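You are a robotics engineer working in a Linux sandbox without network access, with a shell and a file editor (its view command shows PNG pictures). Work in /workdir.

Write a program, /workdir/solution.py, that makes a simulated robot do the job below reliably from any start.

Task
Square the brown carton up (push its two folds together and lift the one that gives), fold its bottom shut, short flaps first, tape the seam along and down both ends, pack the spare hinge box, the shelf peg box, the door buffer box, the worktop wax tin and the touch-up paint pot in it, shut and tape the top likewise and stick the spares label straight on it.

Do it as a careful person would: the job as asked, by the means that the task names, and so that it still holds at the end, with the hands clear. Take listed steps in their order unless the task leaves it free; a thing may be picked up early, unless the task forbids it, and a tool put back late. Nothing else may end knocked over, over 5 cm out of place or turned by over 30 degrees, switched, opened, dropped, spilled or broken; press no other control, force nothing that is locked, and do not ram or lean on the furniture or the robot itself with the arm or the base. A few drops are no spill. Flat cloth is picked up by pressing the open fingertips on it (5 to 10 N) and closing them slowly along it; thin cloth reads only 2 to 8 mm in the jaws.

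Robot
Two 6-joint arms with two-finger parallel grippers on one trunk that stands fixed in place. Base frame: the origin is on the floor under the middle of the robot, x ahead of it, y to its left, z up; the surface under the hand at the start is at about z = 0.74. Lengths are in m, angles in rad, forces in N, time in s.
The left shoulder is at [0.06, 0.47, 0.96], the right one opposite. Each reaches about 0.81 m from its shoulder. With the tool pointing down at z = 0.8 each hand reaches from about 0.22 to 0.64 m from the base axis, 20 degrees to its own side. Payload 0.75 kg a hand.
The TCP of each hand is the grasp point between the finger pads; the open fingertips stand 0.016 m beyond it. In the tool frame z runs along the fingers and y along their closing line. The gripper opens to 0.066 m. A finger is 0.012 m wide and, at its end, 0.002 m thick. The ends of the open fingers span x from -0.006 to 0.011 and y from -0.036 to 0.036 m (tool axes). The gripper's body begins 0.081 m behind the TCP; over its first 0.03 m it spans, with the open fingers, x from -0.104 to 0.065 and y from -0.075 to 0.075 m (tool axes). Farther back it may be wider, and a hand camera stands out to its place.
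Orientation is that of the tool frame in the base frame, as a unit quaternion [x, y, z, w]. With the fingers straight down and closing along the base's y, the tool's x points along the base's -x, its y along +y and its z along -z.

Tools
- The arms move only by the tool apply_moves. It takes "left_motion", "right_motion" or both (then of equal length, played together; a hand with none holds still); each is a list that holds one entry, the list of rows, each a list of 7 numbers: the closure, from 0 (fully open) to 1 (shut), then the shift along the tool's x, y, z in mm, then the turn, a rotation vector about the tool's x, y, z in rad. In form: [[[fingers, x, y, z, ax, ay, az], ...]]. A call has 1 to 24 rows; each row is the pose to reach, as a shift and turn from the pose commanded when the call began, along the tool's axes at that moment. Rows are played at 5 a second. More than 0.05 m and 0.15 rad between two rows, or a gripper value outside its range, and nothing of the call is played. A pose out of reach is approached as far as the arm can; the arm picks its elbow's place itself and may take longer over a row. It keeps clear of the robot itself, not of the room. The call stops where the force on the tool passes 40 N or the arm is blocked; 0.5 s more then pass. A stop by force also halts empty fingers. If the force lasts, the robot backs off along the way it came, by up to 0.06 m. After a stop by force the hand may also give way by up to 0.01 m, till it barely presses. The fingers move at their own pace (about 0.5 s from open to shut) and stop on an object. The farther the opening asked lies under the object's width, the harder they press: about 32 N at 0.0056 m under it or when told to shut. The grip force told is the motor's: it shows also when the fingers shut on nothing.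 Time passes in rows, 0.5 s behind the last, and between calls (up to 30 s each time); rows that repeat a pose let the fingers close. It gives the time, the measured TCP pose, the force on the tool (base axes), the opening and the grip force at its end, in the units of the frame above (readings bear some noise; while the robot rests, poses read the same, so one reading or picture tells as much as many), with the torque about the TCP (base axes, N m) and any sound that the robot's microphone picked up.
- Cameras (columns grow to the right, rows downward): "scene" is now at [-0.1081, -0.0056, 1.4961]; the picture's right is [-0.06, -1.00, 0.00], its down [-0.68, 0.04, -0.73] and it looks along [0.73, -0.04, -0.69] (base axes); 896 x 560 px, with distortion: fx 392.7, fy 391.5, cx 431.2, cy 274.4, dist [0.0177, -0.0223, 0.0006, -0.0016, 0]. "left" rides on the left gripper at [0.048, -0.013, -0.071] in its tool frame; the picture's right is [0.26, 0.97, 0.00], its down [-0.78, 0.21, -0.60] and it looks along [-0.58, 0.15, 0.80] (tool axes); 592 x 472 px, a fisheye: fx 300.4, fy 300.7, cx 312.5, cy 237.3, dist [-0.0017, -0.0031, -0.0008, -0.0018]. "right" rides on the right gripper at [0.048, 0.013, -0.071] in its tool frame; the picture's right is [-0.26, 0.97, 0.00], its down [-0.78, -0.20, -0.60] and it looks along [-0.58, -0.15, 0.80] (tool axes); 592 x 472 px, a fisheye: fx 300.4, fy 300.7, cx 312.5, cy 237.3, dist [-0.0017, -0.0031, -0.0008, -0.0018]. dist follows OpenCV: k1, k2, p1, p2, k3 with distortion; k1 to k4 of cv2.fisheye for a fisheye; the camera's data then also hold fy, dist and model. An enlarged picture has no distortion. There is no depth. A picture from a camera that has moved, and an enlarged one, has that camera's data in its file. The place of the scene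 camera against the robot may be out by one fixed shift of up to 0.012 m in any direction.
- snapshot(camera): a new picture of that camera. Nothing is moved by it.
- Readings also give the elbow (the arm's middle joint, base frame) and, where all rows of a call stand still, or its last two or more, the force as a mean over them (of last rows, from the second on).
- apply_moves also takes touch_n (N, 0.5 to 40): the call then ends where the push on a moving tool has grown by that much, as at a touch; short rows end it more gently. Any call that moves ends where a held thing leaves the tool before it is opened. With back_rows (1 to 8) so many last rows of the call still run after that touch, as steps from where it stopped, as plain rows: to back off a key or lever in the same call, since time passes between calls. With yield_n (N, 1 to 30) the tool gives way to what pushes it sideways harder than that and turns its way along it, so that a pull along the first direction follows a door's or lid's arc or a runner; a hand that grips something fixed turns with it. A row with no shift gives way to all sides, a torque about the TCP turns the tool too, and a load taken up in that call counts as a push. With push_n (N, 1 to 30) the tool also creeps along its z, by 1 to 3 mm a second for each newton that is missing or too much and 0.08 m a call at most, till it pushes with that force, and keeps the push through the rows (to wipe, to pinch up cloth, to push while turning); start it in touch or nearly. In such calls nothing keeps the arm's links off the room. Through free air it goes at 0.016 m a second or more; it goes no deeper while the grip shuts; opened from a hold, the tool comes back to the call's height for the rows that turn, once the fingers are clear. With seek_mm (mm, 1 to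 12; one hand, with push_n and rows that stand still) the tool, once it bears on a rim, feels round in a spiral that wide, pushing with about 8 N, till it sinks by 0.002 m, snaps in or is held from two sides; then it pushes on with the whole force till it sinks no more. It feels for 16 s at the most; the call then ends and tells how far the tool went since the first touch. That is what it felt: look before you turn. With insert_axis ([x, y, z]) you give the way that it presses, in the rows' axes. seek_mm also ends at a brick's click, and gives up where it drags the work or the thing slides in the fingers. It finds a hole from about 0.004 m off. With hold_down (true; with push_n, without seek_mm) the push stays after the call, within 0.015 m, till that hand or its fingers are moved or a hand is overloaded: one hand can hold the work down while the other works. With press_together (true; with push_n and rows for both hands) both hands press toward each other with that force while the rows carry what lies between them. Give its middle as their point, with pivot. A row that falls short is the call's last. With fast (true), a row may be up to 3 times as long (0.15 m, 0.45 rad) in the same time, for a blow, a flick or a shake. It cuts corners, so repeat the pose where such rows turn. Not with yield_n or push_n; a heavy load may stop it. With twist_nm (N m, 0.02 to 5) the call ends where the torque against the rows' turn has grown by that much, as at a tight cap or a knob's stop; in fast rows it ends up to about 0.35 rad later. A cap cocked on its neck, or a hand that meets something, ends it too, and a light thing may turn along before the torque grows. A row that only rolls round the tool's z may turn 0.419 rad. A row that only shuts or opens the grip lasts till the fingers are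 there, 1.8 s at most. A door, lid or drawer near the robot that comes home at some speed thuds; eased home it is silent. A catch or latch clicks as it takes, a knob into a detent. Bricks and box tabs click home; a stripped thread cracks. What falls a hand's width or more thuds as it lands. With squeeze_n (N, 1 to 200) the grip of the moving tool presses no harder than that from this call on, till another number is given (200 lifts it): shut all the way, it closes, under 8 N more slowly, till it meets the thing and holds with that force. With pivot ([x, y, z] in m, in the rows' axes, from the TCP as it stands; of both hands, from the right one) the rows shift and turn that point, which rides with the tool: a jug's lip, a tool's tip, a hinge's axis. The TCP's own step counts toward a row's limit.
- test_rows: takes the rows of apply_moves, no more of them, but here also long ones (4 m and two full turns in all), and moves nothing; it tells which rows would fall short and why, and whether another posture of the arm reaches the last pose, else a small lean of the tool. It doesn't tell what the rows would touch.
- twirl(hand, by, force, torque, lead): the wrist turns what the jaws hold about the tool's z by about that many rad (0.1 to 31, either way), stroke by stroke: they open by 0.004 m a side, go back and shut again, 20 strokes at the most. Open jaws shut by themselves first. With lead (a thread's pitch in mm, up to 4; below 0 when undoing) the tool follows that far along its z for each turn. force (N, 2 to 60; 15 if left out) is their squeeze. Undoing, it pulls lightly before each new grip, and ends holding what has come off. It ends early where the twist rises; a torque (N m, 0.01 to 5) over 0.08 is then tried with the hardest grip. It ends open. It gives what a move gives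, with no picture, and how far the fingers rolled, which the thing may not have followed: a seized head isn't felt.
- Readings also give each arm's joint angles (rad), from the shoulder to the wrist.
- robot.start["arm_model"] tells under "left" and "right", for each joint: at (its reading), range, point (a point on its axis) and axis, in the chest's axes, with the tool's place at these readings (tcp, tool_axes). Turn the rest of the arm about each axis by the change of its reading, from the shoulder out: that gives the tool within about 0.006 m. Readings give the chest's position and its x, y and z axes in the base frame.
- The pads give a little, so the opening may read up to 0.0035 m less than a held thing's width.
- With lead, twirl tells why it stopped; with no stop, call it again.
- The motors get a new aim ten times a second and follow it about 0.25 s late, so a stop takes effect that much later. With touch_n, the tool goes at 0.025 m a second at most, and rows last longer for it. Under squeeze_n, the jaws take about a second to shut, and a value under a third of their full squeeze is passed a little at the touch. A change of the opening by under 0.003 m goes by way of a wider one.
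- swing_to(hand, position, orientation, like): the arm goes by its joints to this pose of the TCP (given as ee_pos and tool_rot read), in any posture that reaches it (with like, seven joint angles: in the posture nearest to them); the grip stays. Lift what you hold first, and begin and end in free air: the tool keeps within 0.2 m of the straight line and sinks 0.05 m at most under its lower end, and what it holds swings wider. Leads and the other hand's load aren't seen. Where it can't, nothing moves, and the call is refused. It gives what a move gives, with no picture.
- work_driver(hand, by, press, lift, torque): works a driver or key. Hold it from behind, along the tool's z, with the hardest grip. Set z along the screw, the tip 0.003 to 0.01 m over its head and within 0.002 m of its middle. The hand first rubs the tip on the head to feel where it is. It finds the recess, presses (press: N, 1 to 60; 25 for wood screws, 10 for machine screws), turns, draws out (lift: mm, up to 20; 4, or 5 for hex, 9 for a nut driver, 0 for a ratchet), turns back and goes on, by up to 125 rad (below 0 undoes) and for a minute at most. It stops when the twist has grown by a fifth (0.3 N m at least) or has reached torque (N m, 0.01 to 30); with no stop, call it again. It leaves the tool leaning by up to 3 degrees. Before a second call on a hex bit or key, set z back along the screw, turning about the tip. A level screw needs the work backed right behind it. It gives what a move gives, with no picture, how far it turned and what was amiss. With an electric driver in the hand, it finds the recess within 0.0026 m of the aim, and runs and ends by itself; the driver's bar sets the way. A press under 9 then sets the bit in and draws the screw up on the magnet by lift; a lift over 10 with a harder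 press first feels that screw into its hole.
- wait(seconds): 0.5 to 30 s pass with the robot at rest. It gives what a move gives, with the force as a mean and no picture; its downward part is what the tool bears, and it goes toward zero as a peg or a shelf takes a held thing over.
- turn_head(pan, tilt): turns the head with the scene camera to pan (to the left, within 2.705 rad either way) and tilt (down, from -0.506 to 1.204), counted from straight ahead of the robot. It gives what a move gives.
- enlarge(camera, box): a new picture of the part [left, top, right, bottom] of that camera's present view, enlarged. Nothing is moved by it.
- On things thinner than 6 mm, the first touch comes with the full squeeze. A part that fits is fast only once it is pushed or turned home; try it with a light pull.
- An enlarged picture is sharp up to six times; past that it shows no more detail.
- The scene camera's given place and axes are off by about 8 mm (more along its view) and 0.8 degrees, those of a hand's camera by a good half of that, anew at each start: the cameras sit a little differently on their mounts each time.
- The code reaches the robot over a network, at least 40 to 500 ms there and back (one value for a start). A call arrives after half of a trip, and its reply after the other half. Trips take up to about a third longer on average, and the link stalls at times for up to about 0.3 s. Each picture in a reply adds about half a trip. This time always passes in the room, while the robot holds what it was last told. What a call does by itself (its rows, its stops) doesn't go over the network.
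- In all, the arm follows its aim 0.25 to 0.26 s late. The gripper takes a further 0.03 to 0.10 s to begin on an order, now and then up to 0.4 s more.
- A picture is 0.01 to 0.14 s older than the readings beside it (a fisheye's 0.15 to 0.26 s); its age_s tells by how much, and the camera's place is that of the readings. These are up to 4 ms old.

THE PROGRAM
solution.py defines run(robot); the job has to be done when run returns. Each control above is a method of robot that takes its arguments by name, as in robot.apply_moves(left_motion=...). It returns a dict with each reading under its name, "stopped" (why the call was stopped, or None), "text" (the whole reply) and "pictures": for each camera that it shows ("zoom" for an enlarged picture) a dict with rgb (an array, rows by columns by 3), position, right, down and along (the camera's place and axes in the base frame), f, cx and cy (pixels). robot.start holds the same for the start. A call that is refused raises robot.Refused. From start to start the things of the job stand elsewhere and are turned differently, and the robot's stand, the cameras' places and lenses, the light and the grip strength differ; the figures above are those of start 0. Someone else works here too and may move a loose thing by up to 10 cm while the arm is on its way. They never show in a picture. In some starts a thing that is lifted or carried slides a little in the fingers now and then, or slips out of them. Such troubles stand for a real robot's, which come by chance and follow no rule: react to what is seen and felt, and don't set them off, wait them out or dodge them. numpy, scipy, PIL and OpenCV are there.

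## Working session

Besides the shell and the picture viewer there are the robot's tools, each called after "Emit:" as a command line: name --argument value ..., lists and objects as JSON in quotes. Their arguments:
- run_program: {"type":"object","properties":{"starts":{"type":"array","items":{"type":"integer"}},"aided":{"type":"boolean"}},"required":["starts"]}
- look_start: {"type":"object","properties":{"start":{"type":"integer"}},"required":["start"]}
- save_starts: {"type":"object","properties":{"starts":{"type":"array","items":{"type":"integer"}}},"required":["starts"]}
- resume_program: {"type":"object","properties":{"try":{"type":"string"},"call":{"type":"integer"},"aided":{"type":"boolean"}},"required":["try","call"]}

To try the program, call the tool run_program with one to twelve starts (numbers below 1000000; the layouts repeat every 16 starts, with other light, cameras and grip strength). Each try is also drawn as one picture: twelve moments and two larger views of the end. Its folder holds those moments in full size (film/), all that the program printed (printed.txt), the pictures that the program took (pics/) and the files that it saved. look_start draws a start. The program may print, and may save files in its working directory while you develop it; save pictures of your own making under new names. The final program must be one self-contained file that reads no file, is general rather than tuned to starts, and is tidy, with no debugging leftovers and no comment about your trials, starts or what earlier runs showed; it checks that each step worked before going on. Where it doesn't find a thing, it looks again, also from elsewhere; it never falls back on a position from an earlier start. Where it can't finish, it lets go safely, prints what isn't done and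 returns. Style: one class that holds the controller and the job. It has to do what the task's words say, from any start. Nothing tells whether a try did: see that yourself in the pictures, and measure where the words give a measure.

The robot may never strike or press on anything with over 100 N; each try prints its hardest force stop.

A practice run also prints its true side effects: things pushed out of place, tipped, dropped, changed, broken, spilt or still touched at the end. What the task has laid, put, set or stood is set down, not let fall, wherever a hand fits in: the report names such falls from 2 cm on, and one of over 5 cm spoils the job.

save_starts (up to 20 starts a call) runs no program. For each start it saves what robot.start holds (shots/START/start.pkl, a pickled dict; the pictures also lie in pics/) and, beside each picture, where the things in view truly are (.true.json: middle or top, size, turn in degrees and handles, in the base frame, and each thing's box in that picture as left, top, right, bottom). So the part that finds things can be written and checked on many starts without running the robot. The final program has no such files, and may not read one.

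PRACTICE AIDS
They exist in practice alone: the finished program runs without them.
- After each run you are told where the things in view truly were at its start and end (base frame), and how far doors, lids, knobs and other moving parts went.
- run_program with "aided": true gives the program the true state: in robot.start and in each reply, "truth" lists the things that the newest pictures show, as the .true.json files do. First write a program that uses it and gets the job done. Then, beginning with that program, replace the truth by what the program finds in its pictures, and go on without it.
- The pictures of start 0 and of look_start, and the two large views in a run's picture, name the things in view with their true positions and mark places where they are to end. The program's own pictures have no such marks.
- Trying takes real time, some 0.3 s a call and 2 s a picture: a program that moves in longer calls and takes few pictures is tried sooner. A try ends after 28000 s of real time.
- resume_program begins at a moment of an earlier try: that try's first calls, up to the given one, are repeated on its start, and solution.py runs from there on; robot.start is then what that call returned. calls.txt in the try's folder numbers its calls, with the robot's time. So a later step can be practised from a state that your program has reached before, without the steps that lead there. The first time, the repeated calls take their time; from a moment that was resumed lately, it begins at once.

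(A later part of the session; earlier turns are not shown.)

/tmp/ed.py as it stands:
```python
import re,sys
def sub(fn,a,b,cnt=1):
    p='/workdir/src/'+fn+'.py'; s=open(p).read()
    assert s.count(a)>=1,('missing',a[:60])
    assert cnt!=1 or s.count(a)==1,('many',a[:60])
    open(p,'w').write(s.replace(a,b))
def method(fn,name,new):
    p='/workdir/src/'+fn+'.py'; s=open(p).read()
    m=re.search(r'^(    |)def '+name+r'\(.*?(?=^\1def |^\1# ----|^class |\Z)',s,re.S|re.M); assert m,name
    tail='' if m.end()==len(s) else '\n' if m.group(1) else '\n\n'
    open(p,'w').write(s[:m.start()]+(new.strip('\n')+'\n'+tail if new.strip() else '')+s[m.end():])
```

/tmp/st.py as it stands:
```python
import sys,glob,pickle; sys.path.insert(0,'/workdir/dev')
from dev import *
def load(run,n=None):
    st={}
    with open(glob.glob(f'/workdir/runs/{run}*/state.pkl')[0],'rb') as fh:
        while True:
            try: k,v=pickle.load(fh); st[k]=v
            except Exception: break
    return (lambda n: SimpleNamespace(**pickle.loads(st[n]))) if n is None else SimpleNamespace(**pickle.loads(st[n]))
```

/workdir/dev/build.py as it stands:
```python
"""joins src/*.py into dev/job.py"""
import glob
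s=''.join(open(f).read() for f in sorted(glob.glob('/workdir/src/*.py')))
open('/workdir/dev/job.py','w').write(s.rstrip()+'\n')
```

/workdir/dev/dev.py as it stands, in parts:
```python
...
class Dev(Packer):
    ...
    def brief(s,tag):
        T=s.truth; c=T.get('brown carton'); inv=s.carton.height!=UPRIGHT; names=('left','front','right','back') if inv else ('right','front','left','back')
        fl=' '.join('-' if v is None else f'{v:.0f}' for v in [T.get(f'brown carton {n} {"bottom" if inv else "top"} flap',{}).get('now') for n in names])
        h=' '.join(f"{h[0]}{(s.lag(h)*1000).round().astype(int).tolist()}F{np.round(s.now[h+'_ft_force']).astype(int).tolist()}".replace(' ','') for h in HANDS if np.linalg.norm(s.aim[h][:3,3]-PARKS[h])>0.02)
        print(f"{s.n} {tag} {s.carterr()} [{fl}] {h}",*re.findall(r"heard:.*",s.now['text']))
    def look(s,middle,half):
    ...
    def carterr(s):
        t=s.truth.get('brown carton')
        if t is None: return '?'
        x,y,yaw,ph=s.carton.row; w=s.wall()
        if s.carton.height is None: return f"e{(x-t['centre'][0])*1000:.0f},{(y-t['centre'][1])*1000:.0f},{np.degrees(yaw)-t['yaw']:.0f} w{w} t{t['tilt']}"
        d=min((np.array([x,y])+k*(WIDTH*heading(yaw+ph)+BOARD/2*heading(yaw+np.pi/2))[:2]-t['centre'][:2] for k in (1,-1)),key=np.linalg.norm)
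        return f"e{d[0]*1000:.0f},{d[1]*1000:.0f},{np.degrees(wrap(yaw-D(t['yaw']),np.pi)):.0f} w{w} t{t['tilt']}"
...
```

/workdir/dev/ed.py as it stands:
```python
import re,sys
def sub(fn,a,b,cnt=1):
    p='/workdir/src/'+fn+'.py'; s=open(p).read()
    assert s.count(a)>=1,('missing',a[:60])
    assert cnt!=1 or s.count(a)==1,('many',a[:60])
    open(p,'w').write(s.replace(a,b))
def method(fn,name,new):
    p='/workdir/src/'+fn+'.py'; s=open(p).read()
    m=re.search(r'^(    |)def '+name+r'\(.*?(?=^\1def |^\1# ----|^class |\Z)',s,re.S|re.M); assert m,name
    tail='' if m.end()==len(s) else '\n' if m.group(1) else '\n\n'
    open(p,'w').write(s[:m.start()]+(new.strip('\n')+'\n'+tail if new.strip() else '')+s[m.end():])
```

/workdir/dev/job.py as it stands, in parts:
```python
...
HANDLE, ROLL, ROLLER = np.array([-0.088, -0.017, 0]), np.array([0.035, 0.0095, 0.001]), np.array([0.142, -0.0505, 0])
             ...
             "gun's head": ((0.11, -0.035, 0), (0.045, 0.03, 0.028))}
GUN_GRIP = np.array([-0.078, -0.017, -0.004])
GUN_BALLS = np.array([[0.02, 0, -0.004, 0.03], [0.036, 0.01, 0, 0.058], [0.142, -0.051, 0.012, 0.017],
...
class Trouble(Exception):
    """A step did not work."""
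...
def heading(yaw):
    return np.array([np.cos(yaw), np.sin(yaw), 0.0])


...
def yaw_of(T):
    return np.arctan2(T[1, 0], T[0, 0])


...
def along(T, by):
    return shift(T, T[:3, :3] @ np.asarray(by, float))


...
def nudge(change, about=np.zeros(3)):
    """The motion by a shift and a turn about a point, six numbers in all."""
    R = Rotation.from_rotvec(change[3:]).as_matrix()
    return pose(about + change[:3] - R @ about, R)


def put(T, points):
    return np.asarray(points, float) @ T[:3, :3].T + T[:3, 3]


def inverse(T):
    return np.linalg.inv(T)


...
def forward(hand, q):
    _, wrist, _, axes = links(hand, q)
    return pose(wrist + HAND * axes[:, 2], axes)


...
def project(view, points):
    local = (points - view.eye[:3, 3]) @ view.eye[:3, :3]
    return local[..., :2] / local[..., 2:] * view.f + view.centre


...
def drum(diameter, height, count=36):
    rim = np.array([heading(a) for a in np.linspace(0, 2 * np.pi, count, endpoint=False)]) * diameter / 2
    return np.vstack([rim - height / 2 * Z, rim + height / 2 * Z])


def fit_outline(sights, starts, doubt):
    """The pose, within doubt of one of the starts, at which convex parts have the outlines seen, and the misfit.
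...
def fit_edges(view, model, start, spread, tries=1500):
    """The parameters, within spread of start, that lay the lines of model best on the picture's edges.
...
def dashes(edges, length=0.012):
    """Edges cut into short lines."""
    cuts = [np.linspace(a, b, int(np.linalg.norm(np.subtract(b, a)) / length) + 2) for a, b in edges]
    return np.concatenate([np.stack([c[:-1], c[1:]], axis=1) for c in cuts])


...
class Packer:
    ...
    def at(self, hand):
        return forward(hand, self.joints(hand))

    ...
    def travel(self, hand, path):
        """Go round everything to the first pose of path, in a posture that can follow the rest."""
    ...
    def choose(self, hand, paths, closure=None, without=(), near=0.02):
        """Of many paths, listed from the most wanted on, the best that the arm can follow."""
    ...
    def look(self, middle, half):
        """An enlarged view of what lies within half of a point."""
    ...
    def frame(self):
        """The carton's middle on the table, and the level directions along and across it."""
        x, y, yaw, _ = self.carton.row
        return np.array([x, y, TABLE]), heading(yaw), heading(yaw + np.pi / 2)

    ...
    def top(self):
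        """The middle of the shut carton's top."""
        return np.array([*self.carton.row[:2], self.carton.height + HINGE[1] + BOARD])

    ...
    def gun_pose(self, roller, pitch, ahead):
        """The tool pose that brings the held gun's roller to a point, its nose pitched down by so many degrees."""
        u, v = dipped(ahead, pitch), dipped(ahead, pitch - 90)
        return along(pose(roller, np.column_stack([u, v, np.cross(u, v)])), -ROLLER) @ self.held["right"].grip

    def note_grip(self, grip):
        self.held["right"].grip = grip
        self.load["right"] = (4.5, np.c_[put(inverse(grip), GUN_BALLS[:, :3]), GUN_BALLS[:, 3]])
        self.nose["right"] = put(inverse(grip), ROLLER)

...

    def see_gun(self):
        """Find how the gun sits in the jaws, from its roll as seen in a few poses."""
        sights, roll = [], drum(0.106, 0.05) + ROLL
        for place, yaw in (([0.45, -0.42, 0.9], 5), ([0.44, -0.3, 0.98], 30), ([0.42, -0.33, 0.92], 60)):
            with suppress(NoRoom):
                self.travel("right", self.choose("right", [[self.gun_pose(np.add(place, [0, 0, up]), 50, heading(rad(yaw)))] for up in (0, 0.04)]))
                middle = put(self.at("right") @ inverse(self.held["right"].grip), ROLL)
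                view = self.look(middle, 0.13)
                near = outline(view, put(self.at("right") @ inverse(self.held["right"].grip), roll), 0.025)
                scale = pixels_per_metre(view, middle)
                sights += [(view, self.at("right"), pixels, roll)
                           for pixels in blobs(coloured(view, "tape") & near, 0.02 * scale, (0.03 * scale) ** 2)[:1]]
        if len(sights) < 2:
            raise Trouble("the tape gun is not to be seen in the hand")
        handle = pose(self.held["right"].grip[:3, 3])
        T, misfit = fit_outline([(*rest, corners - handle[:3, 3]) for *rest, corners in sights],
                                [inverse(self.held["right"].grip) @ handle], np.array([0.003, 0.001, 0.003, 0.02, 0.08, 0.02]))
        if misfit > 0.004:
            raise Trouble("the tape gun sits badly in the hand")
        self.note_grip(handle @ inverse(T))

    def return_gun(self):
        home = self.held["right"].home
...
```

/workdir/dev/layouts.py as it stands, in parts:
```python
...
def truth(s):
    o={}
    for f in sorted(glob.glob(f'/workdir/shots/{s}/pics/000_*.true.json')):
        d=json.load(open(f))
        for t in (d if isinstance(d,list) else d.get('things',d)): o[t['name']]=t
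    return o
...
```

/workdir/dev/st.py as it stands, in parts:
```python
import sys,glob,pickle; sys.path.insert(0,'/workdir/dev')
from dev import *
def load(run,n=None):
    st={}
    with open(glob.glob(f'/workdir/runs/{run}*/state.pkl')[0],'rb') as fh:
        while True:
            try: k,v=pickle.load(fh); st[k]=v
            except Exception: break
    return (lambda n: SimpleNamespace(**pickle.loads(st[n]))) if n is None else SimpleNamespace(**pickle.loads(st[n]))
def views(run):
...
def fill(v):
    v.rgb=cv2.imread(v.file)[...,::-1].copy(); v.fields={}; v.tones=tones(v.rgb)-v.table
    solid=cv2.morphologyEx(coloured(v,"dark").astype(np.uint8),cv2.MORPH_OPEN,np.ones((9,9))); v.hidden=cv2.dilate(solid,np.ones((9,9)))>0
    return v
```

View /workdir/tmp/m.png

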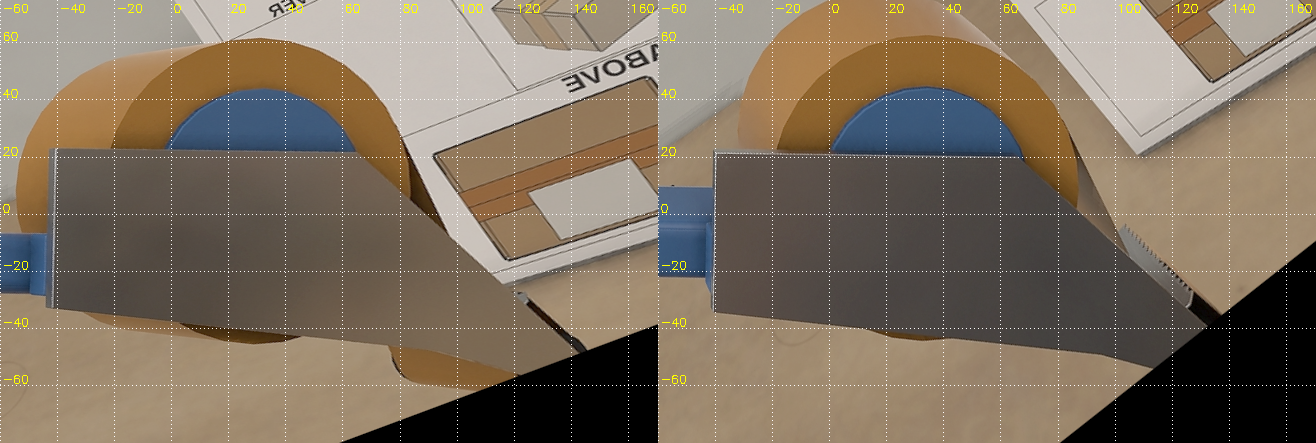

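```bash
cd /workdir; sed -n '/^def unhidden/,/^def carton_faces/p' src/20_vision.py | head -30; sed -n 68,100p dev/steps.py | cut -c1-220
```

```text
def unhidden(view, points, faces):
    """Which points the camera sees past some parallelograms."""
    eye = view.eye[:3, 3]
    frames = np.stack([faces[:, 1] - faces[:, 0], faces[:, 3] - faces[:, 0], faces[:, 0] - eye], axis=-1)
    u, v, depth = np.einsum("fij,pj->ifp", np.linalg.pinv(frames), points - eye)
    return ~((depth > 1.002) & (u > 0) & (u < depth) & (v > 0) & (v < depth)).any(axis=0)


def finger_marks(view, T, gap):
    """The fingertips that show as dark wedges near where they should: their places on the tool and in the picture."""
    dark = (np.clip((-view.tones[..., 2] - 0.35) / 0.4, 0, 1) * (np.abs(view.tones[..., 0] + 0.12) < 0.33))
    scale = pixels_per_metre(view, T[:3, 3])
    reach, slack, fingers = int(0.035 * scale), int(0.005 * scale), []
    for side in (1, -1):
        shape = (FINGER + gap / 2 * Y) * [1, side, 1]
        corners = project(view, put(T, shape))
        end = corners[:4].mean(axis=0)
        r = int(min(0.02 * scale, 0.8 * np.linalg.norm(corners[4:].mean(axis=0) - end)))
        wedge, disc = np.zeros((2, 2 * r + 1, 2 * r + 1), np.uint8)
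        cv2.fillConvexPoly(wedge, cv2.convexHull(((corners - end + r) * 16).astype(np.int32)), 1, shift=4)
        weight = (cv2.circle(disc, (r, r), r, 1, -1) * cv2.dilate(wedge, np.ones((21, 21)))).astype(np.float32)
        patch = cv2.getRectSubPix(dark.astype(np.float32), (2 * (r + reach) + 1,) * 2, end.tolist())
        misfit = 1 + cv2.matchTemplate(patch, weight * (1 - 2 * wedge.astype(np.float32)), cv2.TM_CCORR) / (weight * wedge).sum()
        fingers.append((shape[:4].mean(axis=0), end, misfit))
    both = sum(np.minimum(ndimage.minimum_filter(misfit, slack), 0.35) + 0.01 * misfit for _, _, misfit in fingers)
    near = np.zeros(both.shape, bool)
    near[np.unravel_index(both.argmin(), both.shape)] = True
    near = ndimage.maximum_filter(near, 2 * slack)
    return [(point, end + ndimage.minimum_position(misfit, near)[::-1] - reach)
            for point, end, misfit in fingers if misfit[near].min() < 0.2]
    if T[:3,0]@e<0: T=tool([0,0,0],z,-m)
    y=T[:3,1]*np.sign(T[:3,1]@m)
    return lambda x,h,g=0.066: shift(T,Hn+x*m+h*Z-0.016*z-y*g/2)
ROLLER=np.array([0.142,-0.0505,0.0]); GRIP=tool([-0.078,-0.017,-0.004],[np.cos(D(27)),0,-np.sin(D(27))],Y)
GUN=np.array([[0.02,0,-0.004,0.03],[0.036,0.01,0,0.058],[0.142,-0.051,0.012,0.017],[0.142,-0.051,-0.012,0.017],[0.1,-0.03,0,0.03],[-0.14,-0.017,0,0.02]])
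def gunat(P,pitch,fwd):
    u=np.cos(pitch)*fwd-np.sin(pitch)*Z; v=np.sin(pitch)*fwd+np.cos(pitch)*Z
    return along(pose(P,np.column_stack([u,v,np.cross(u,v)])),-ROLLER)@GRIP
def takegun(s,G):
    T=G@GRIP; s.grip(0,'right'); s.things.pop('blue tape gun',None); s.travel('right',[shift(T,0.1*Z),T])
    s.go('right',shift(T,0.04*Z)); s.go('right',T,step=0.01); s.grip(1,'right')
    s.load['right']=(4.5,np.c_[put(inverse(GRIP),GUN[:,:3]),GUN[:,3]]); s.nose['right']=put(inverse(GRIP),ROLLER); s.by('right',0.2*Z,step=0.02)
def roller(s): return put(s.at('right'),s.nose['right'])
def holdpose(p,f,el): return tip(p,f*np.cos(D(el))-Z*np.sin(D(el)),np.cross(Z,f))
def geo(s,top=0.931):
    c,a,e=tube(s); n=np.cross(a,-Z); O=c.mean(axis=0)+top*Z; f=-a
    s.things['carton']=(flat(O-0.095*Z,np.arctan2(f[1],f[0])),np.array([0.12,0.085,0.095])); return O,f,n
def rshow(s,tag,O,f):
    d=(roller(s)-O)*1000; n=np.cross(f,Z); F=np.array(s.now['right_ft_force'])
    print(f'[{s.n}] {tag} roller {d@f:.0f} {d@n:.0f} {d[2]:.0f} F {F@f:.0f} {F@n:.0f} {F[2]:.0f}', s.now['text'].split('\n')[-1][:150] if 'sound' in s.now['text'] or 'heard' in s.now['text'] else '')
HANDLE=np.array([-0.0943,-0.0168,-0.004])
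def guntruth(s,guess=None):
    t=s.truth.get('blue tape gun')
    if t is None: return None
    G0=guess if guess is not None else s.at('right')@inverse(GRIP); c=np.array(t['centre']); h=np.array(t['handles'][0])
    def res(x):
        R=Rotation.from_rotvec(x).as_matrix()@G0[:3,:3]
        return np.r_[(R@HANDLE-(h-c))/0.0005,wrap(np.arctan2(R[1,0],R[0,0])-D(t['yaw']))/0.008*np.hypot(R[0,0],R[1,0]),(np.arccos(np.clip(R[2,2],-1,1))-D(t['tilt']))/0.008]
    r=least_squares(res,np.zeros(3)); G=pose(c,Rotation.from_rotvec(r.x).as_matrix()@G0[:3,:3]); s.st['gunfit']=r.cost
    return G
def gunpose(P,pitch,fwd): return gunat(P,pitch,fwd)@inverse(GRIP)
def fixgun(s):
    if type(s.robot).__name__=='Mock' and 'held' in s.st: return
```

```bash
cd /workdir; export OMP_NUM_THREADS=1; python3 - <<'E'
import sys; sys.path.insert(0,'dev')
from ed import *
sub('00_head','''GUN_GRIP = np''','''GUN_PLATE = np.array([(x, y, -28) for x, y in ((140, -61.5), (95, -48.5), (-40.5, -33.5), (-40.5, 22), (65, 21.5), (147, -52.5))]) / 1000
GUN_GRIP = np''')
method('75_tape','see_gun','''
    def see_gun(self):
        """Find how the gun sits in the jaws, from the edges of its side plate and its roll as seen in a few poses."""
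        arcs = [drum(diameter, 0)[2:17] + ROLL - 0.025 * Z for diameter in (0.106, 0.072)]
        lines = dashes([edge for line in (GUN_PLATE, *arcs) for edge in zip(line, line[1:])]) - GUN_GRIP
        seat, sights = along(inverse(self.held["right"].grip), GUN_GRIP), []
        for yaw in (45, 15, 65, 30):
            with suppress(NoRoom):
                self.travel("right", self.choose("right", [[self.gun_pose(np.array([0.5, y, z]), 55, heading(rad(yaw)))]
                                                           for y, z in product((-0.15, -0.25, -0.35), (0.98, 1.03))]))
                T = self.at("right")
                view = self.look(put(T @ seat, [0.13, 0, 0]), 0.19)
                x, fit = fit_edges(view, lambda rows: np.array([put(T @ seat @ nudge(row), lines) for row in rows]),
                                   np.zeros(6), [0.008, 0.006, 0.008, 0.05, 0.25, 0.06])
                if fit > 0.3:
                    sights.append((view, T, project(view, put(T @ seat @ nudge(x), GUN_PLATE - GUN_GRIP)), GUN_PLATE - GUN_GRIP))
            if len(sights) > 1:
                S, misfit = fit_outline(sights, [seat], np.array([0.003, 0.001, 0.003, 0.02, 0.08, 0.02]))
                if misfit < 0.003:
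                    return self.note_grip(inverse(along(S, -GUN_GRIP)))
        raise Trouble("the tape gun is not to be seen in the hand")
''')
E
cat > /tmp/sg3.py <<'E'
import sys; sys.path.insert(0,'/workdir/dev')
from st import *
run=sys.argv[1]
V=views(run); S=load(run); out=[]; sights=[]
arcs = [drum(diameter, 0)[2:17] + ROLL - 0.025 * Z for diameter in (0.106, 0.072)]
lines = dashes([edge for line in (GUN_PLATE, *arcs) for edge in zip(line, line[1:])]) - GUN_GRIP
for n,v in V.items():
    if abs(v.half-float(sys.argv[2]))>1e-6: continue
    fill(v); s=S(n); T=forward('right',v.q['right']); seat=along(inverse(s.held['right'].grip), GUN_GRIP)
    if len(sys.argv)>3: v.hidden[:]=False
    t0=time.time(); x, fit = fit_edges(v, lambda rows: np.array([put(T @ seat @ nudge(row), lines) for row in rows]), np.zeros(6), [0.008, 0.006, 0.008, 0.05, 0.25, 0.06])
    sights.append((v, T, project(v, put(T @ seat @ nudge(x), GUN_PLATE - GUN_GRIP)), GUN_PLATE - GUN_GRIP))
    Sx, misfit = fit_outline(sights, [seat], np.array([0.003, 0.001, 0.003, 0.02, 0.08, 0.02])); G=T@along(Sx,-GUN_GRIP); t=v.truth.get('blue tape gun')
    print(n,x[:3]*1000,np.degrees(x[3:]),round(fit,2),round(time.time()-t0,1),'misfit',round(misfit*1000,1),'err',(G[:3,3]-t['centre'])*1000,np.degrees(yaw_of(G))-t['yaw'],np.degrees(np.arccos(G[2,2]))-t['tilt'])
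    im=v.rgb.copy(); im[v.hidden]//=2
    for l in project(v,put(T @ seat @ nudge(x),lines)): cv2.line(im,tuple((l[0]*16).astype(int)),tuple(((l[0]+0.4*(l[1]-l[0]))*16).astype(int)),(0,255,255),2,cv2.LINE_AA,4)
    out.append(cv2.resize(im,None,fx=0.5,fy=0.5,interpolation=cv2.INTER_AREA))
h=min(o.shape[0] for o in out)
cv2.imwrite('tmp/m.png',np.hstack([o[:h] for o in out[:3]])[...,::-1])
E
python3 /tmp/sg3.py 103 0.13;  python3 /tmp/sg3.py 103 0.13 1
```

```text
410 [-1.1039  0.9981  2.7223] [ 0.7917  7.2816 -0.2718] 0.51 0.6 misfit 0.0 err [-3.0303  0.4619  1.8235] 0.8845590841958408 1.5043037202757574
413 [3.2312 1.9748 7.3739] [ 2.0027  8.0036 -1.1396] 0.49 0.5 misfit 0.4 err [ 0.0974 -0.1465  1.0268] 1.999138428395895 1.5060942441056682
416 [-3.8955  4.6404  0.1343] [ 1.2631  9.1714 -1.9251] 0.32 0.5 misfit 1.0 err [-4.0939  1.2007  2.2501] 1.7725276132737235 1.3349892992139019
410 [-2.874   1.1987  1.1924] [ 1.1081  7.0799 -0.5469] 0.51 0.5 misfit 0.1 err [-3.331   0.8289  2.1535] 0.8294632380219422 1.6196203642935245
413 [0.7218 0.6867 2.4775] [ 2.6721  6.8287 -0.7442] 0.55 0.5 misfit 0.3 err [ 0.9708 -0.3575 -0.0195] 1.7936962567298593 1.5584766644310548
416 [-0.7401 -0.0688  4.3332] [-0.7397  7.0314  0.0143] 0.52 0.8 misfit 0.6 err [-2.7865  1.5686  0.9595] 0.753575206168108 0.8783435493631089
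```

```bash
cd /workdir; python3 - <<'E'
import sys; sys.path.insert(0,'dev')
from ed import *
sub('75_tape','''0.19)
''','''0.19)
                view.hidden[:] = False
''')
E
python3 - <<'E'
p='/workdir/dev/dev.py'; s=open(p).read()
s=s.replace('''        print(f"{s.n} {tag} {s.carterr()} [{fl}] {h}",''','''        g=T.get('blue tape gun')
        if g and getattr(s.held.get('right'),'name','')=='tape gun' and 'grip' in vars(s.held['right']):
            G=s.at('right')@inverse(s.held['right'].grip); _,f,n=s.frame(); A=np.array([f,n,Z])
            h+=f" roller{(A@(put(G,ROLLER)-s.top())*1000).round().astype(int).tolist()} gun-e{(A@(G[:3,3]-g['centre'])*1000).round().astype(int).tolist()},{np.degrees(yaw_of(G))-g['yaw']:.0f},{np.degrees(np.arccos(G[2,2]))-g['tilt']:.0f}".replace(', ',',')
        print(f"{s.n} {tag} {s.carterr()} [{fl}] {h}",''')
open(p,'w').write(s)
E
```

```text
(no output)
```

Emit:
resume_program --try "101_start13" --call 404 --aided true

```text
start 13: the program ran to its end; ended at 966 s after 45 calls; force stops 0; side effects: none; picture: runs/104_start13/film.png
truly, at the start (base frame, m): brown carton middle [0.487, -0.142, 0.742], turned -112.0 degrees; spare hinge box middle [0.392, 0.192, 0.757], turned 100.0 degrees; brown carton inside top [0.445, -0.126, 0.828], turned -112.0 degrees; shelf peg box middle [0.338, 0.027, 0.753], turned -52.0 degrees; door buffer box middle [0.494, 0.179, 0.755], turned -62.0 degrees; worktop wax tin middle [0.37, 0.286, 0.753], turned -118.0 degrees; touch-up paint pot middle [0.48, 0.069, 0.765], turned -167.0 degrees; spares label middle [0.609, 0.121, 0.815], turned -94.0 degrees; brown carton left bottom flap middle [0.416, -0.076, 0.749], turned to 0.0 degrees (shut 90.0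, open 0.0); brown carton front bottom flap middle [0.399, -0.107, 0.742], turned to 0.0 degrees (shut 90.0, open 0.0); brown carton back bottom flap middle [0.337, -0.265, 0.752], turned to 0.0 degrees (shut 90.0, open 0.0); brown carton left wall middle [0.499, -0.109, 0.749], turned to 2.0 degrees (shut 90.0, open 0.0); label feeder middle [0.635, 0.119, 0.777], turned -94.0 degrees; brown carton back wall middle [0.424, -0.3, 0.752], turned to 178.0 degrees (shut 90.0, open 0.0); brown carton left top flap middle [0.583, -0.143, 0.749], turned to 0.0 degrees (shut 90.0, open 0.0); brown carton front top flap middle [0.574, -0.177, 0.742], turned to 0.0 degrees (shut 90.0, open 0.0)
truly, at the end (base frame, m): brown carton middle [0.362, -0.074, 0.876], turned -127.0 degrees; spare hinge box middle [0.392, 0.192, 0.757], turned 100.0 degrees; brown carton inside top [0.431, -0.127, 0.921], turned -127.0 degrees; shelf peg box middle [0.46, 0.38, 0.753], turned -134.0 degrees; door buffer box middle [0.494, 0.179, 0.755], turned -62.0 degrees; worktop wax tin middle [0.37, 0.286, 0.753], turned -118.0 degrees; touch-up paint pot middle [0.561, 0.278, 0.765], turned -169.0 degrees; spares label middle [0.609, 0.121, 0.815], turned -94.0 degrees
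truly, parts that move: brown carton left bottom flap turns from 90 (shut) to 0 (open) degrees: 0 at the start, 0 to 92.4 on the way, 91.5 at the end; brown carton front bottom flap turns from 90 (shut) to 0 (open) degrees: 0 at the start, 0 to 90.4 on the way, 90.3 at the end; brown carton back bottom flap turns from 90 (shut) to 0 (open) degrees: 0 at the start, 0 to 90.5 on the way, 90.3 at the end; brown carton left wall turns from 90 (shut) to 0 (open) degrees: 2 at the start, 2 to 88.7 on the way, 88.7 at the end; brown carton back wall turns from 90 (shut) to 0 (open) degrees: 178 at the start, 91.3 to 178 on the way, 91.3 at the end; brown carton left top flap turns from 90 (shut) to 0 (open) degrees: 0 at the start, 0 to 0 on the way, 0 at the end; brown carton front top flap turns from 90 (shut) to 0 (open) degrees: 0 at the start, 0 to 2.2 on the way, 0.3 at the end; brown carton right bottom flap turns from 90 (shut) to 0 (open) degrees: 95.2 at the start, 95.2 to 95.2 on the way, 95.2 at the end
grip [-78.5 -18.2  -4.4] [ -0.6 120.1  -1.4] gun [ 0.4655 -0.1525  1.1263] {'name': 'blue tape gun', 'centre': [0.466, -0.153, 1.125], 'size': [0.307, 0.125, 0.058], 'yaw': 26.0, 'tilt': 95, 'foot_top_z': [0.961, 1.288], 'handles': [[0.404, -0.18, 1.191]]}
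[411] C 0.403 -0.159 48 89 f0.34 e1,-2,-0 w88.7 t90 |90/92 90/88 90/95 90/90
414 tape_s:1708 e1,-2,-0 w88.7 t90 [92 88 95 90] l[-1,3,-2]F[0,0,15] r[57,62,-28]F[6,4,-2] roller[129,1,-12] gun-e[-3,2,-1],-0,-0 heard: rip
416 tape_s:1708 e1,-2,-0 w88.7 t90 [92 90 95 90] l[-5,1,-1]F[-2,1,15] r[1,2,-3]F[4,4,1] roller[37,1,9] gun-e[-4,3,-1],-1,-1 heard: rip
418 tape_s:1710 e1,-3,-0 w88.7 t90 [92 90 95 90] l[2,-1,6]F[0,0,1] r[-1,-1,-2]F[2,1,2] roller[32,1,9] gun-e[-4,3,0],0,0 heard: rip
420 tape_s:1711 e1,-3,-0 w88.7 t90 [92 90 95 90] l[2,3,-1]F[1,-2,14] r[-1,-1,-3]F[2,2,2] roller[32,0,8] gun-e[-4,3,-1],-0,0
422 tape_s:1713 e1,-3,-0 w88.7 t90 [92 90 95 90] l[2,3,-1]F[0,-1,14] r[76,84,-48]F[1,1,1] roller[-64,2,7] gun-e[-3,2,-1],-1,0 heard: rip, rip, rip
424 tape_s:1713 e1,-3,-0 w88.7 t90 [92 90 95 90] l[3,4,-1]F[1,-1,14] r[-7,-7,-101]F[1,0,0] roller[-125,1,8] gun-e[-1,0,0],-0,0 heard: rip
426 tape_s:1713 e-22,-25,-5 w88.7 t90 [92 90 95 90] l[4,5,-1]F[0,-1,14] r[-1,-3,-167]F[0,-1,-5] roller[-114,-3,-54] gun-e[2,4,8],1,1 heard: rip, rip
428 tape_s:1713 e-22,-25,-5 w88.7 t90 [92 90 95 90] l[4,5,-2]F[1,-1,14] r[0,1,-81]F[0,0,-5] roller[-167,-1,-20] gun-e[4,5,8],2,2 heard: snap
430 tape_s:1713 e-22,-25,-5 w88.7 t90 [92 90 95 90] l[4,5,-1]F[1,0,15] r[0,0,-1]F[-1,2,-6] roller[-170,1,59] gun-e[4,6,7],2,1
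432 tape_s:1714 e-22,-25,-5 w88.7 t90 [92 90 95 90] l[2,-1,1]F[1,-3,0] r[1,-1,0]F[0,0,-4] roller[-170,0,60] gun-e[5,5,8],2,1
437 set_do:1080 e-22,-25,-5 w88.7 t90 [92 90 95 90] l[1,0,1]F[1,-2,0] r[3,-5,6]F[-2,1,0] roller[-191,-551,-161] gun-e[0,4,1],4,-1
439 set_do:1081 e-22,-25,-5 w88.7 t90 [92 90 95 90] l[1,0,2]F[0,-2,-1] r[5,-7,7]F[-2,-1,1] roller[-192,-555,-173] gun-e[0,2,-3],3,3
441 set_do:1083 e-22,-25,-5 w88.7 t90 [92 90 95 90] l[1,0,2]F[1,-2,-1] r[3,-6,3]F[-1,0,1]
443 set_do:1084 e-22,-25,-5 w88.7 t90 [92 90 95 90] l[1,0,1]F[1,-2,-2] r[-1,-3,-1]F[1,-1,-1]
[449] C 0.429 -0.129 53 88 f0.34 e-0,-0,0 wNone t90 |90/- 108/- 90/- 115/-
== tape_seam [449]
```

```bash
cd /workdir; ls runs/104*/pics/*zoom.png | wc -l; python3 dev/mont.py last -14 4 400
```

```text
19
/workdir/runs/104_start13 14 (1600, 1004)
```

View /workdir/tmp/m.png

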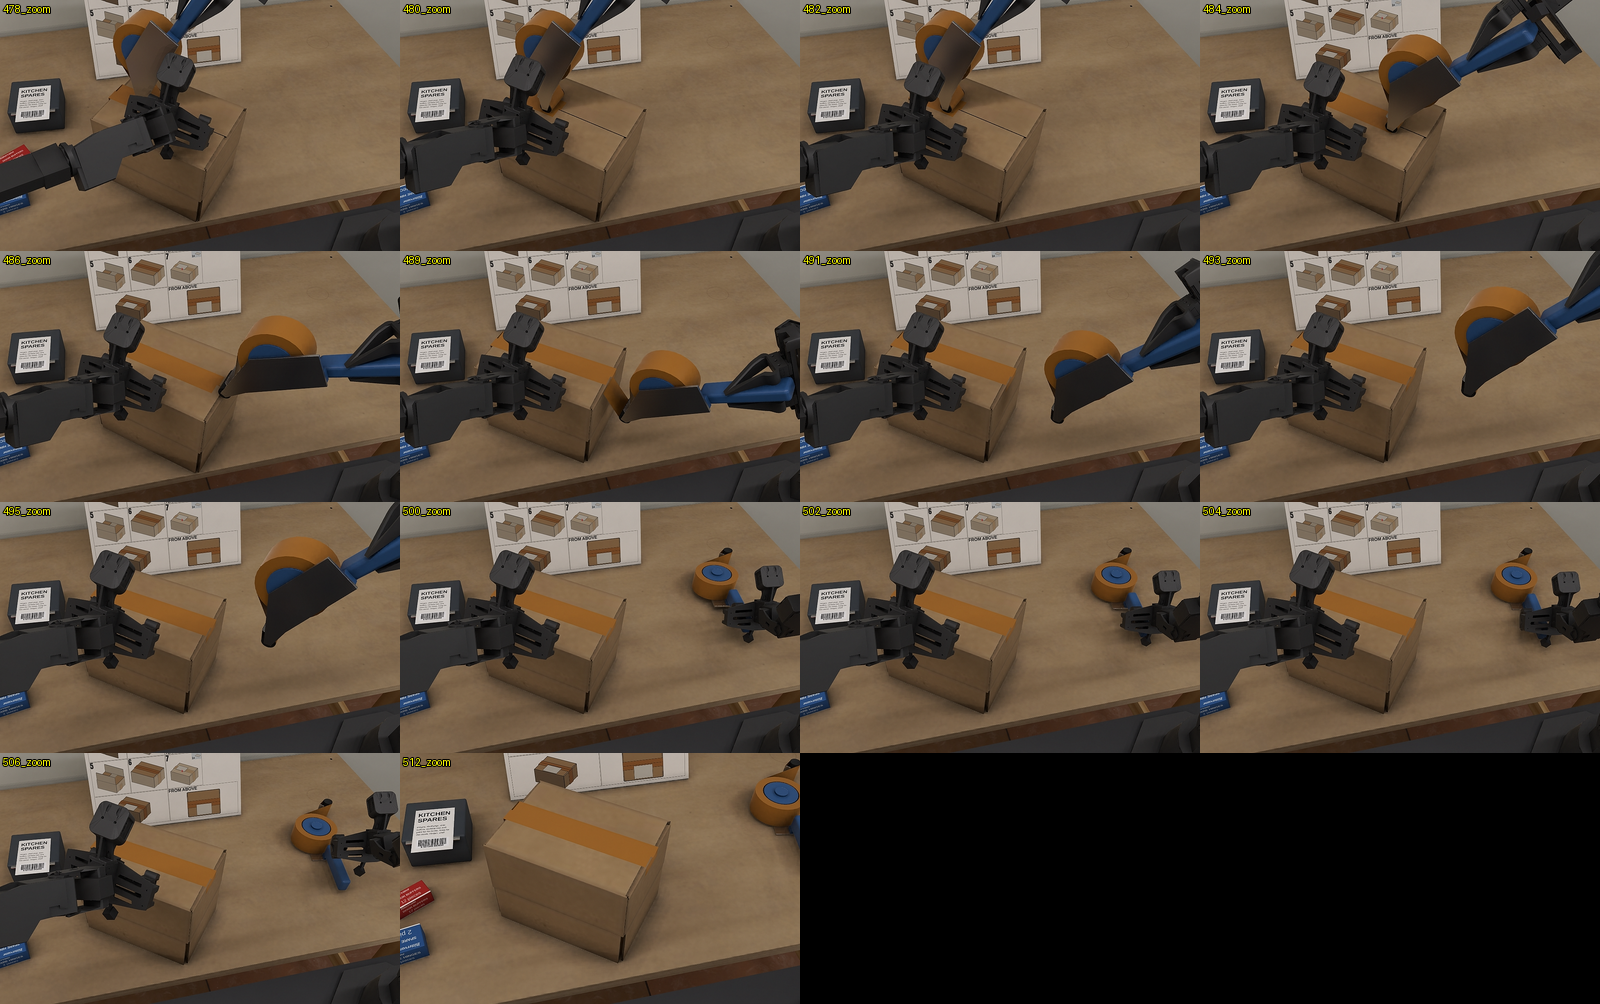

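```bash
cd /workdir; python3 - <<'E'
import cv2,glob
d=glob.glob('runs/104*')[0]
a=cv2.imread(d+'/pics/512_zoom.png'); f=cv2.imread(d+'/film.png'); print(a.shape,f.shape)
b=f[f.shape[0]*3//5:]; b=cv2.resize(b,None,fx=1200/b.shape[1],fy=1200/b.shape[1],interpolation=cv2.INTER_AREA)
import numpy as np
a=a[60:520,150:650]; W=np.zeros((max(a.shape[0],b.shape[0]),a.shape[1]+b.shape[1],3),np.uint8); W[:a.shape[0],:a.shape[1]]=a; W[:b.shape[0],a.shape[1]:]=b
cv2.imwrite('tmp/m.png',W)
E
```

```text
(563, 896, 3) (1000, 1280, 3)
```

View /workdir/tmp/m.png

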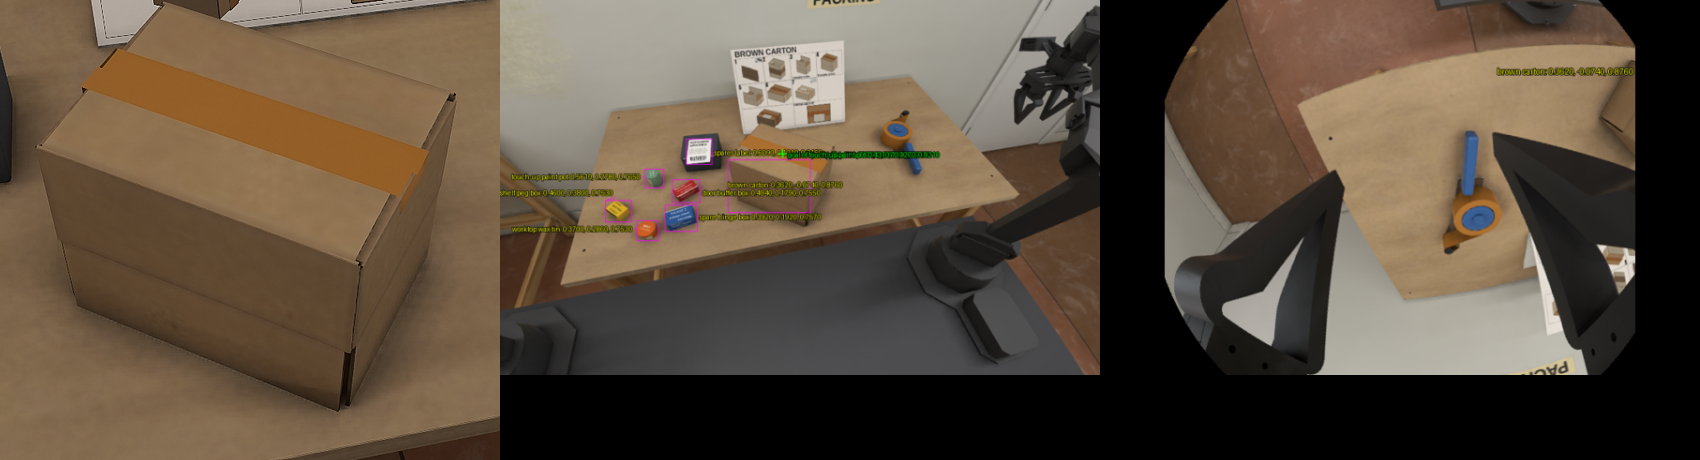

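```bash
cd /workdir; grep -l "snap" runs/0[4-6]*/printed.txt | tr '\n' ' '; for r in $(grep -l "snap" runs/0[4-6]*/printed.txt | tail -2); do echo; echo $r; grep "roller" $r | tail -22 | cut -c1-110; done; sed -n '/^def tape1/,/^def [a-su-z]/p' dev/steps.py | cut -c1-260 | head -30
```

```text
runs/057_start13/printed.txt runs/059_start13/printed.txt runs/062_start13/printed.txt runs/063_start13/printed.txt 
runs/062_start13/printed.txt
[300] -0.136 roller -135 -2 -1 pitch 25 w -0 -1 F 1 -1 -3 g21.9 | O [ 0.461 -0.152] 30 F90.3 B90.2 []
[302] -0.131 roller -133 1 -1 pitch 27 w -2 -1 F -7 -1 -2 g22.0 | O [ 0.461 -0.152] 30 F90.3 B90.2 []
[304] -0.126 roller -134 1 -1 pitch 29 w -3 -1 F -11 -1 0 g22.4 | O [ 0.461 -0.152] 30 F90.3 B90.2 []
[306] -0.121 roller -132 3 1 pitch 29 w -4 -1 F -12 -0 1 g22.7 | O [ 0.462 -0.151] 30 F90.3 B90.2 []
[308] -0.116 roller -132 2 2 pitch 29 w -5 -1 F -11 -0 1 g23.1 | O [ 0.465 -0.149] 31 F90.3 B90.2 []
[310] -0.116 roller -133 2 0 pitch 27 w -8 -1 F -11 -1 6 g22.5 | O [ 0.472 -0.147] 32 F90.3 B90.2 []
[312] -0.116 roller -138 24 -12 pitch 24 w -14 3 F -10 0 4 g21.5 | O [ 0.477 -0.146] 33 F90.3 B90.1 []
[314] -0.116 roller -138 25 -13 pitch 17 w -18 5 F -8 -4 4 g22.9 | O [ 0.486 -0.151] 34 F90.3 B90.1 []
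[316] cut roller -139 26 -8 pitch 31 w -18 9 F -9 -3 5 g22.8 | O [ 0.491 -0.152] 35 F90.3 B90.1 []
[318] cut roller -140 26 -7 pitch 41 w -17 11 F -8 -3 6 g22.4 | O [ 0.491 -0.152] 35 F90.3 B90.1 []
[320] off roller -211 -16 61 pitch 55 w -6 4 F -1 0 -6 g22.3 | O [ 0.491 -0.152] 35 F90.2 B90.0 []

runs/063_start13/printed.txt
[304] -0.132 roller -138 -5 -24 pitch 29 w 0 -1 F -1 -1 -2 g22.3 | O [ 0.461 -0.152] 30 F90.3 B90.2 []
[306] -0.127 roller -137 -7 -33 pitch 31 w 1 -1 F -2 1 -6 g23.0 | O [ 0.461 -0.152] 30 F90.3 B90.2 []
[308] -0.122 roller -137 -7 -35 pitch 32 w -0 -2 F -6 1 -3 g23.3 | O [ 0.461 -0.152] 30 F90.3 B90.2 []
[310] -0.117 roller -139 -8 -39 pitch 34 w -5 -7 F -9 -0 -3 g24.1 | O [ 0.462 -0.151] 30 F90.3 B90.2 []
[312] -0.117 roller -139 -3 -48 pitch 34 w -6 -7 F -7 0 -1 g24.2 | O [ 0.462 -0.151] 30 F90.3 B90.2 []
[314] -0.117 roller -139 -5 -57 pitch 34 w -7 -8 F -6 2 0 g24.2 | O [ 0.462 -0.151] 30 F90.3 B90.1 []
[316] -0.117 roller -139 -5 -70 pitch 34 w -7 -8 F -1 0 -2 g24.6 | O [ 0.462 -0.151] 30 F90.3 B90.1 []
[318] -0.117 roller -139 -4 -86 pitch 34 w -7 -8 F -6 -0 0 g24.7 | O [ 0.462 -0.151] 30 F90.3 B90.1 []
[320] cut roller -146 6 -77 pitch 47 w -10 -5 F -1 -0 -6 g24.7 | O [ 0.462 -0.151] 30 F90.3 B90.1 []
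[322] cut roller -152 10 -71 pitch 56 w -9 -2 F -1 1 -6 g24.6 | O [ 0.462 -0.151] 30 F90.3 B90.1 []
[324] off roller -200 11 49 pitch 59 w -9 -2 F -1 -0 -6 g24.3 | O [ 0.462 -0.151] 30 F90.3 B90.1 []
```

```bash
cd /workdir; grep -n "roller" runs/063*/printed.txt | head -12 | cut -c1-110; grep -n "def " dev/steps.py | sed -n '18,40p' | cut -c1-100; python3 dev/mont.py 063 -8 4 400
```

```text
2:[304] -0.132 roller -138 -5 -24 pitch 29 w 0 -1 F -1 -1 -2 g22.3 | O [ 0.461 -0.152] 30 F90.3 B90.2 []
4:[306] -0.127 roller -137 -7 -33 pitch 31 w 1 -1 F -2 1 -6 g23.0 | O [ 0.461 -0.152] 30 F90.3 B90.2 []
7:[308] -0.122 roller -137 -7 -35 pitch 32 w -0 -2 F -6 1 -3 g23.3 | O [ 0.461 -0.152] 30 F90.3 B90.2 []
9:[310] -0.117 roller -139 -8 -39 pitch 34 w -5 -7 F -9 -0 -3 g24.1 | O [ 0.462 -0.151] 30 F90.3 B90.2 []
12:[312] -0.117 roller -139 -3 -48 pitch 34 w -6 -7 F -7 0 -1 g24.2 | O [ 0.462 -0.151] 30 F90.3 B90.2 []
14:[314] -0.117 roller -139 -5 -57 pitch 34 w -7 -8 F -6 2 0 g24.2 | O [ 0.462 -0.151] 30 F90.3 B90.1 []
16:[316] -0.117 roller -139 -5 -70 pitch 34 w -7 -8 F -1 0 -2 g24.6 | O [ 0.462 -0.151] 30 F90.3 B90.1 []
18:[318] -0.117 roller -139 -4 -86 pitch 34 w -7 -8 F -6 -0 0 g24.7 | O [ 0.462 -0.151] 30 F90.3 B90.1 []
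20:[320] cut roller -146 6 -77 pitch 47 w -10 -5 F -1 -0 -6 g24.7 | O [ 0.462 -0.151] 30 F90.3 B90.1 []
22:[322] cut roller -152 10 -71 pitch 56 w -9 -2 F -1 1 -6 g24.6 | O [ 0.462 -0.151] 30 F90.3 B90.1 []
25:[324] off roller -200 11 49 pitch 59 w -9 -2 F -1 -0 -6 g24.3 | O [ 0.462 -0.151] 30 F90.3 B90.1 []
82:def geo(s,top=0.931):
85:def rshow(s,tag,O,f):
89:def guntruth(s,guess=None):
93:    def res(x):
98:def gunpose(P,pitch,fwd): return gunat(P,pitch,fwd)@inverse(GRIP)
99:def fixgun(s):
102:def tshow(s,tag,half=0.16,V=None):
107:def sounds(s): 
111:def handlook(s,hand,target,places,half=0.1,off=(0,0,0)):
120:def putgun(s,G):
123:def flippaths(C0,f0,C1,f1,sense,hand,roll,el=14,lift=0.935):
126:    def at(C,f,t,el,out):
/workdir/runs/063_start13 8 (1600, 502)
```

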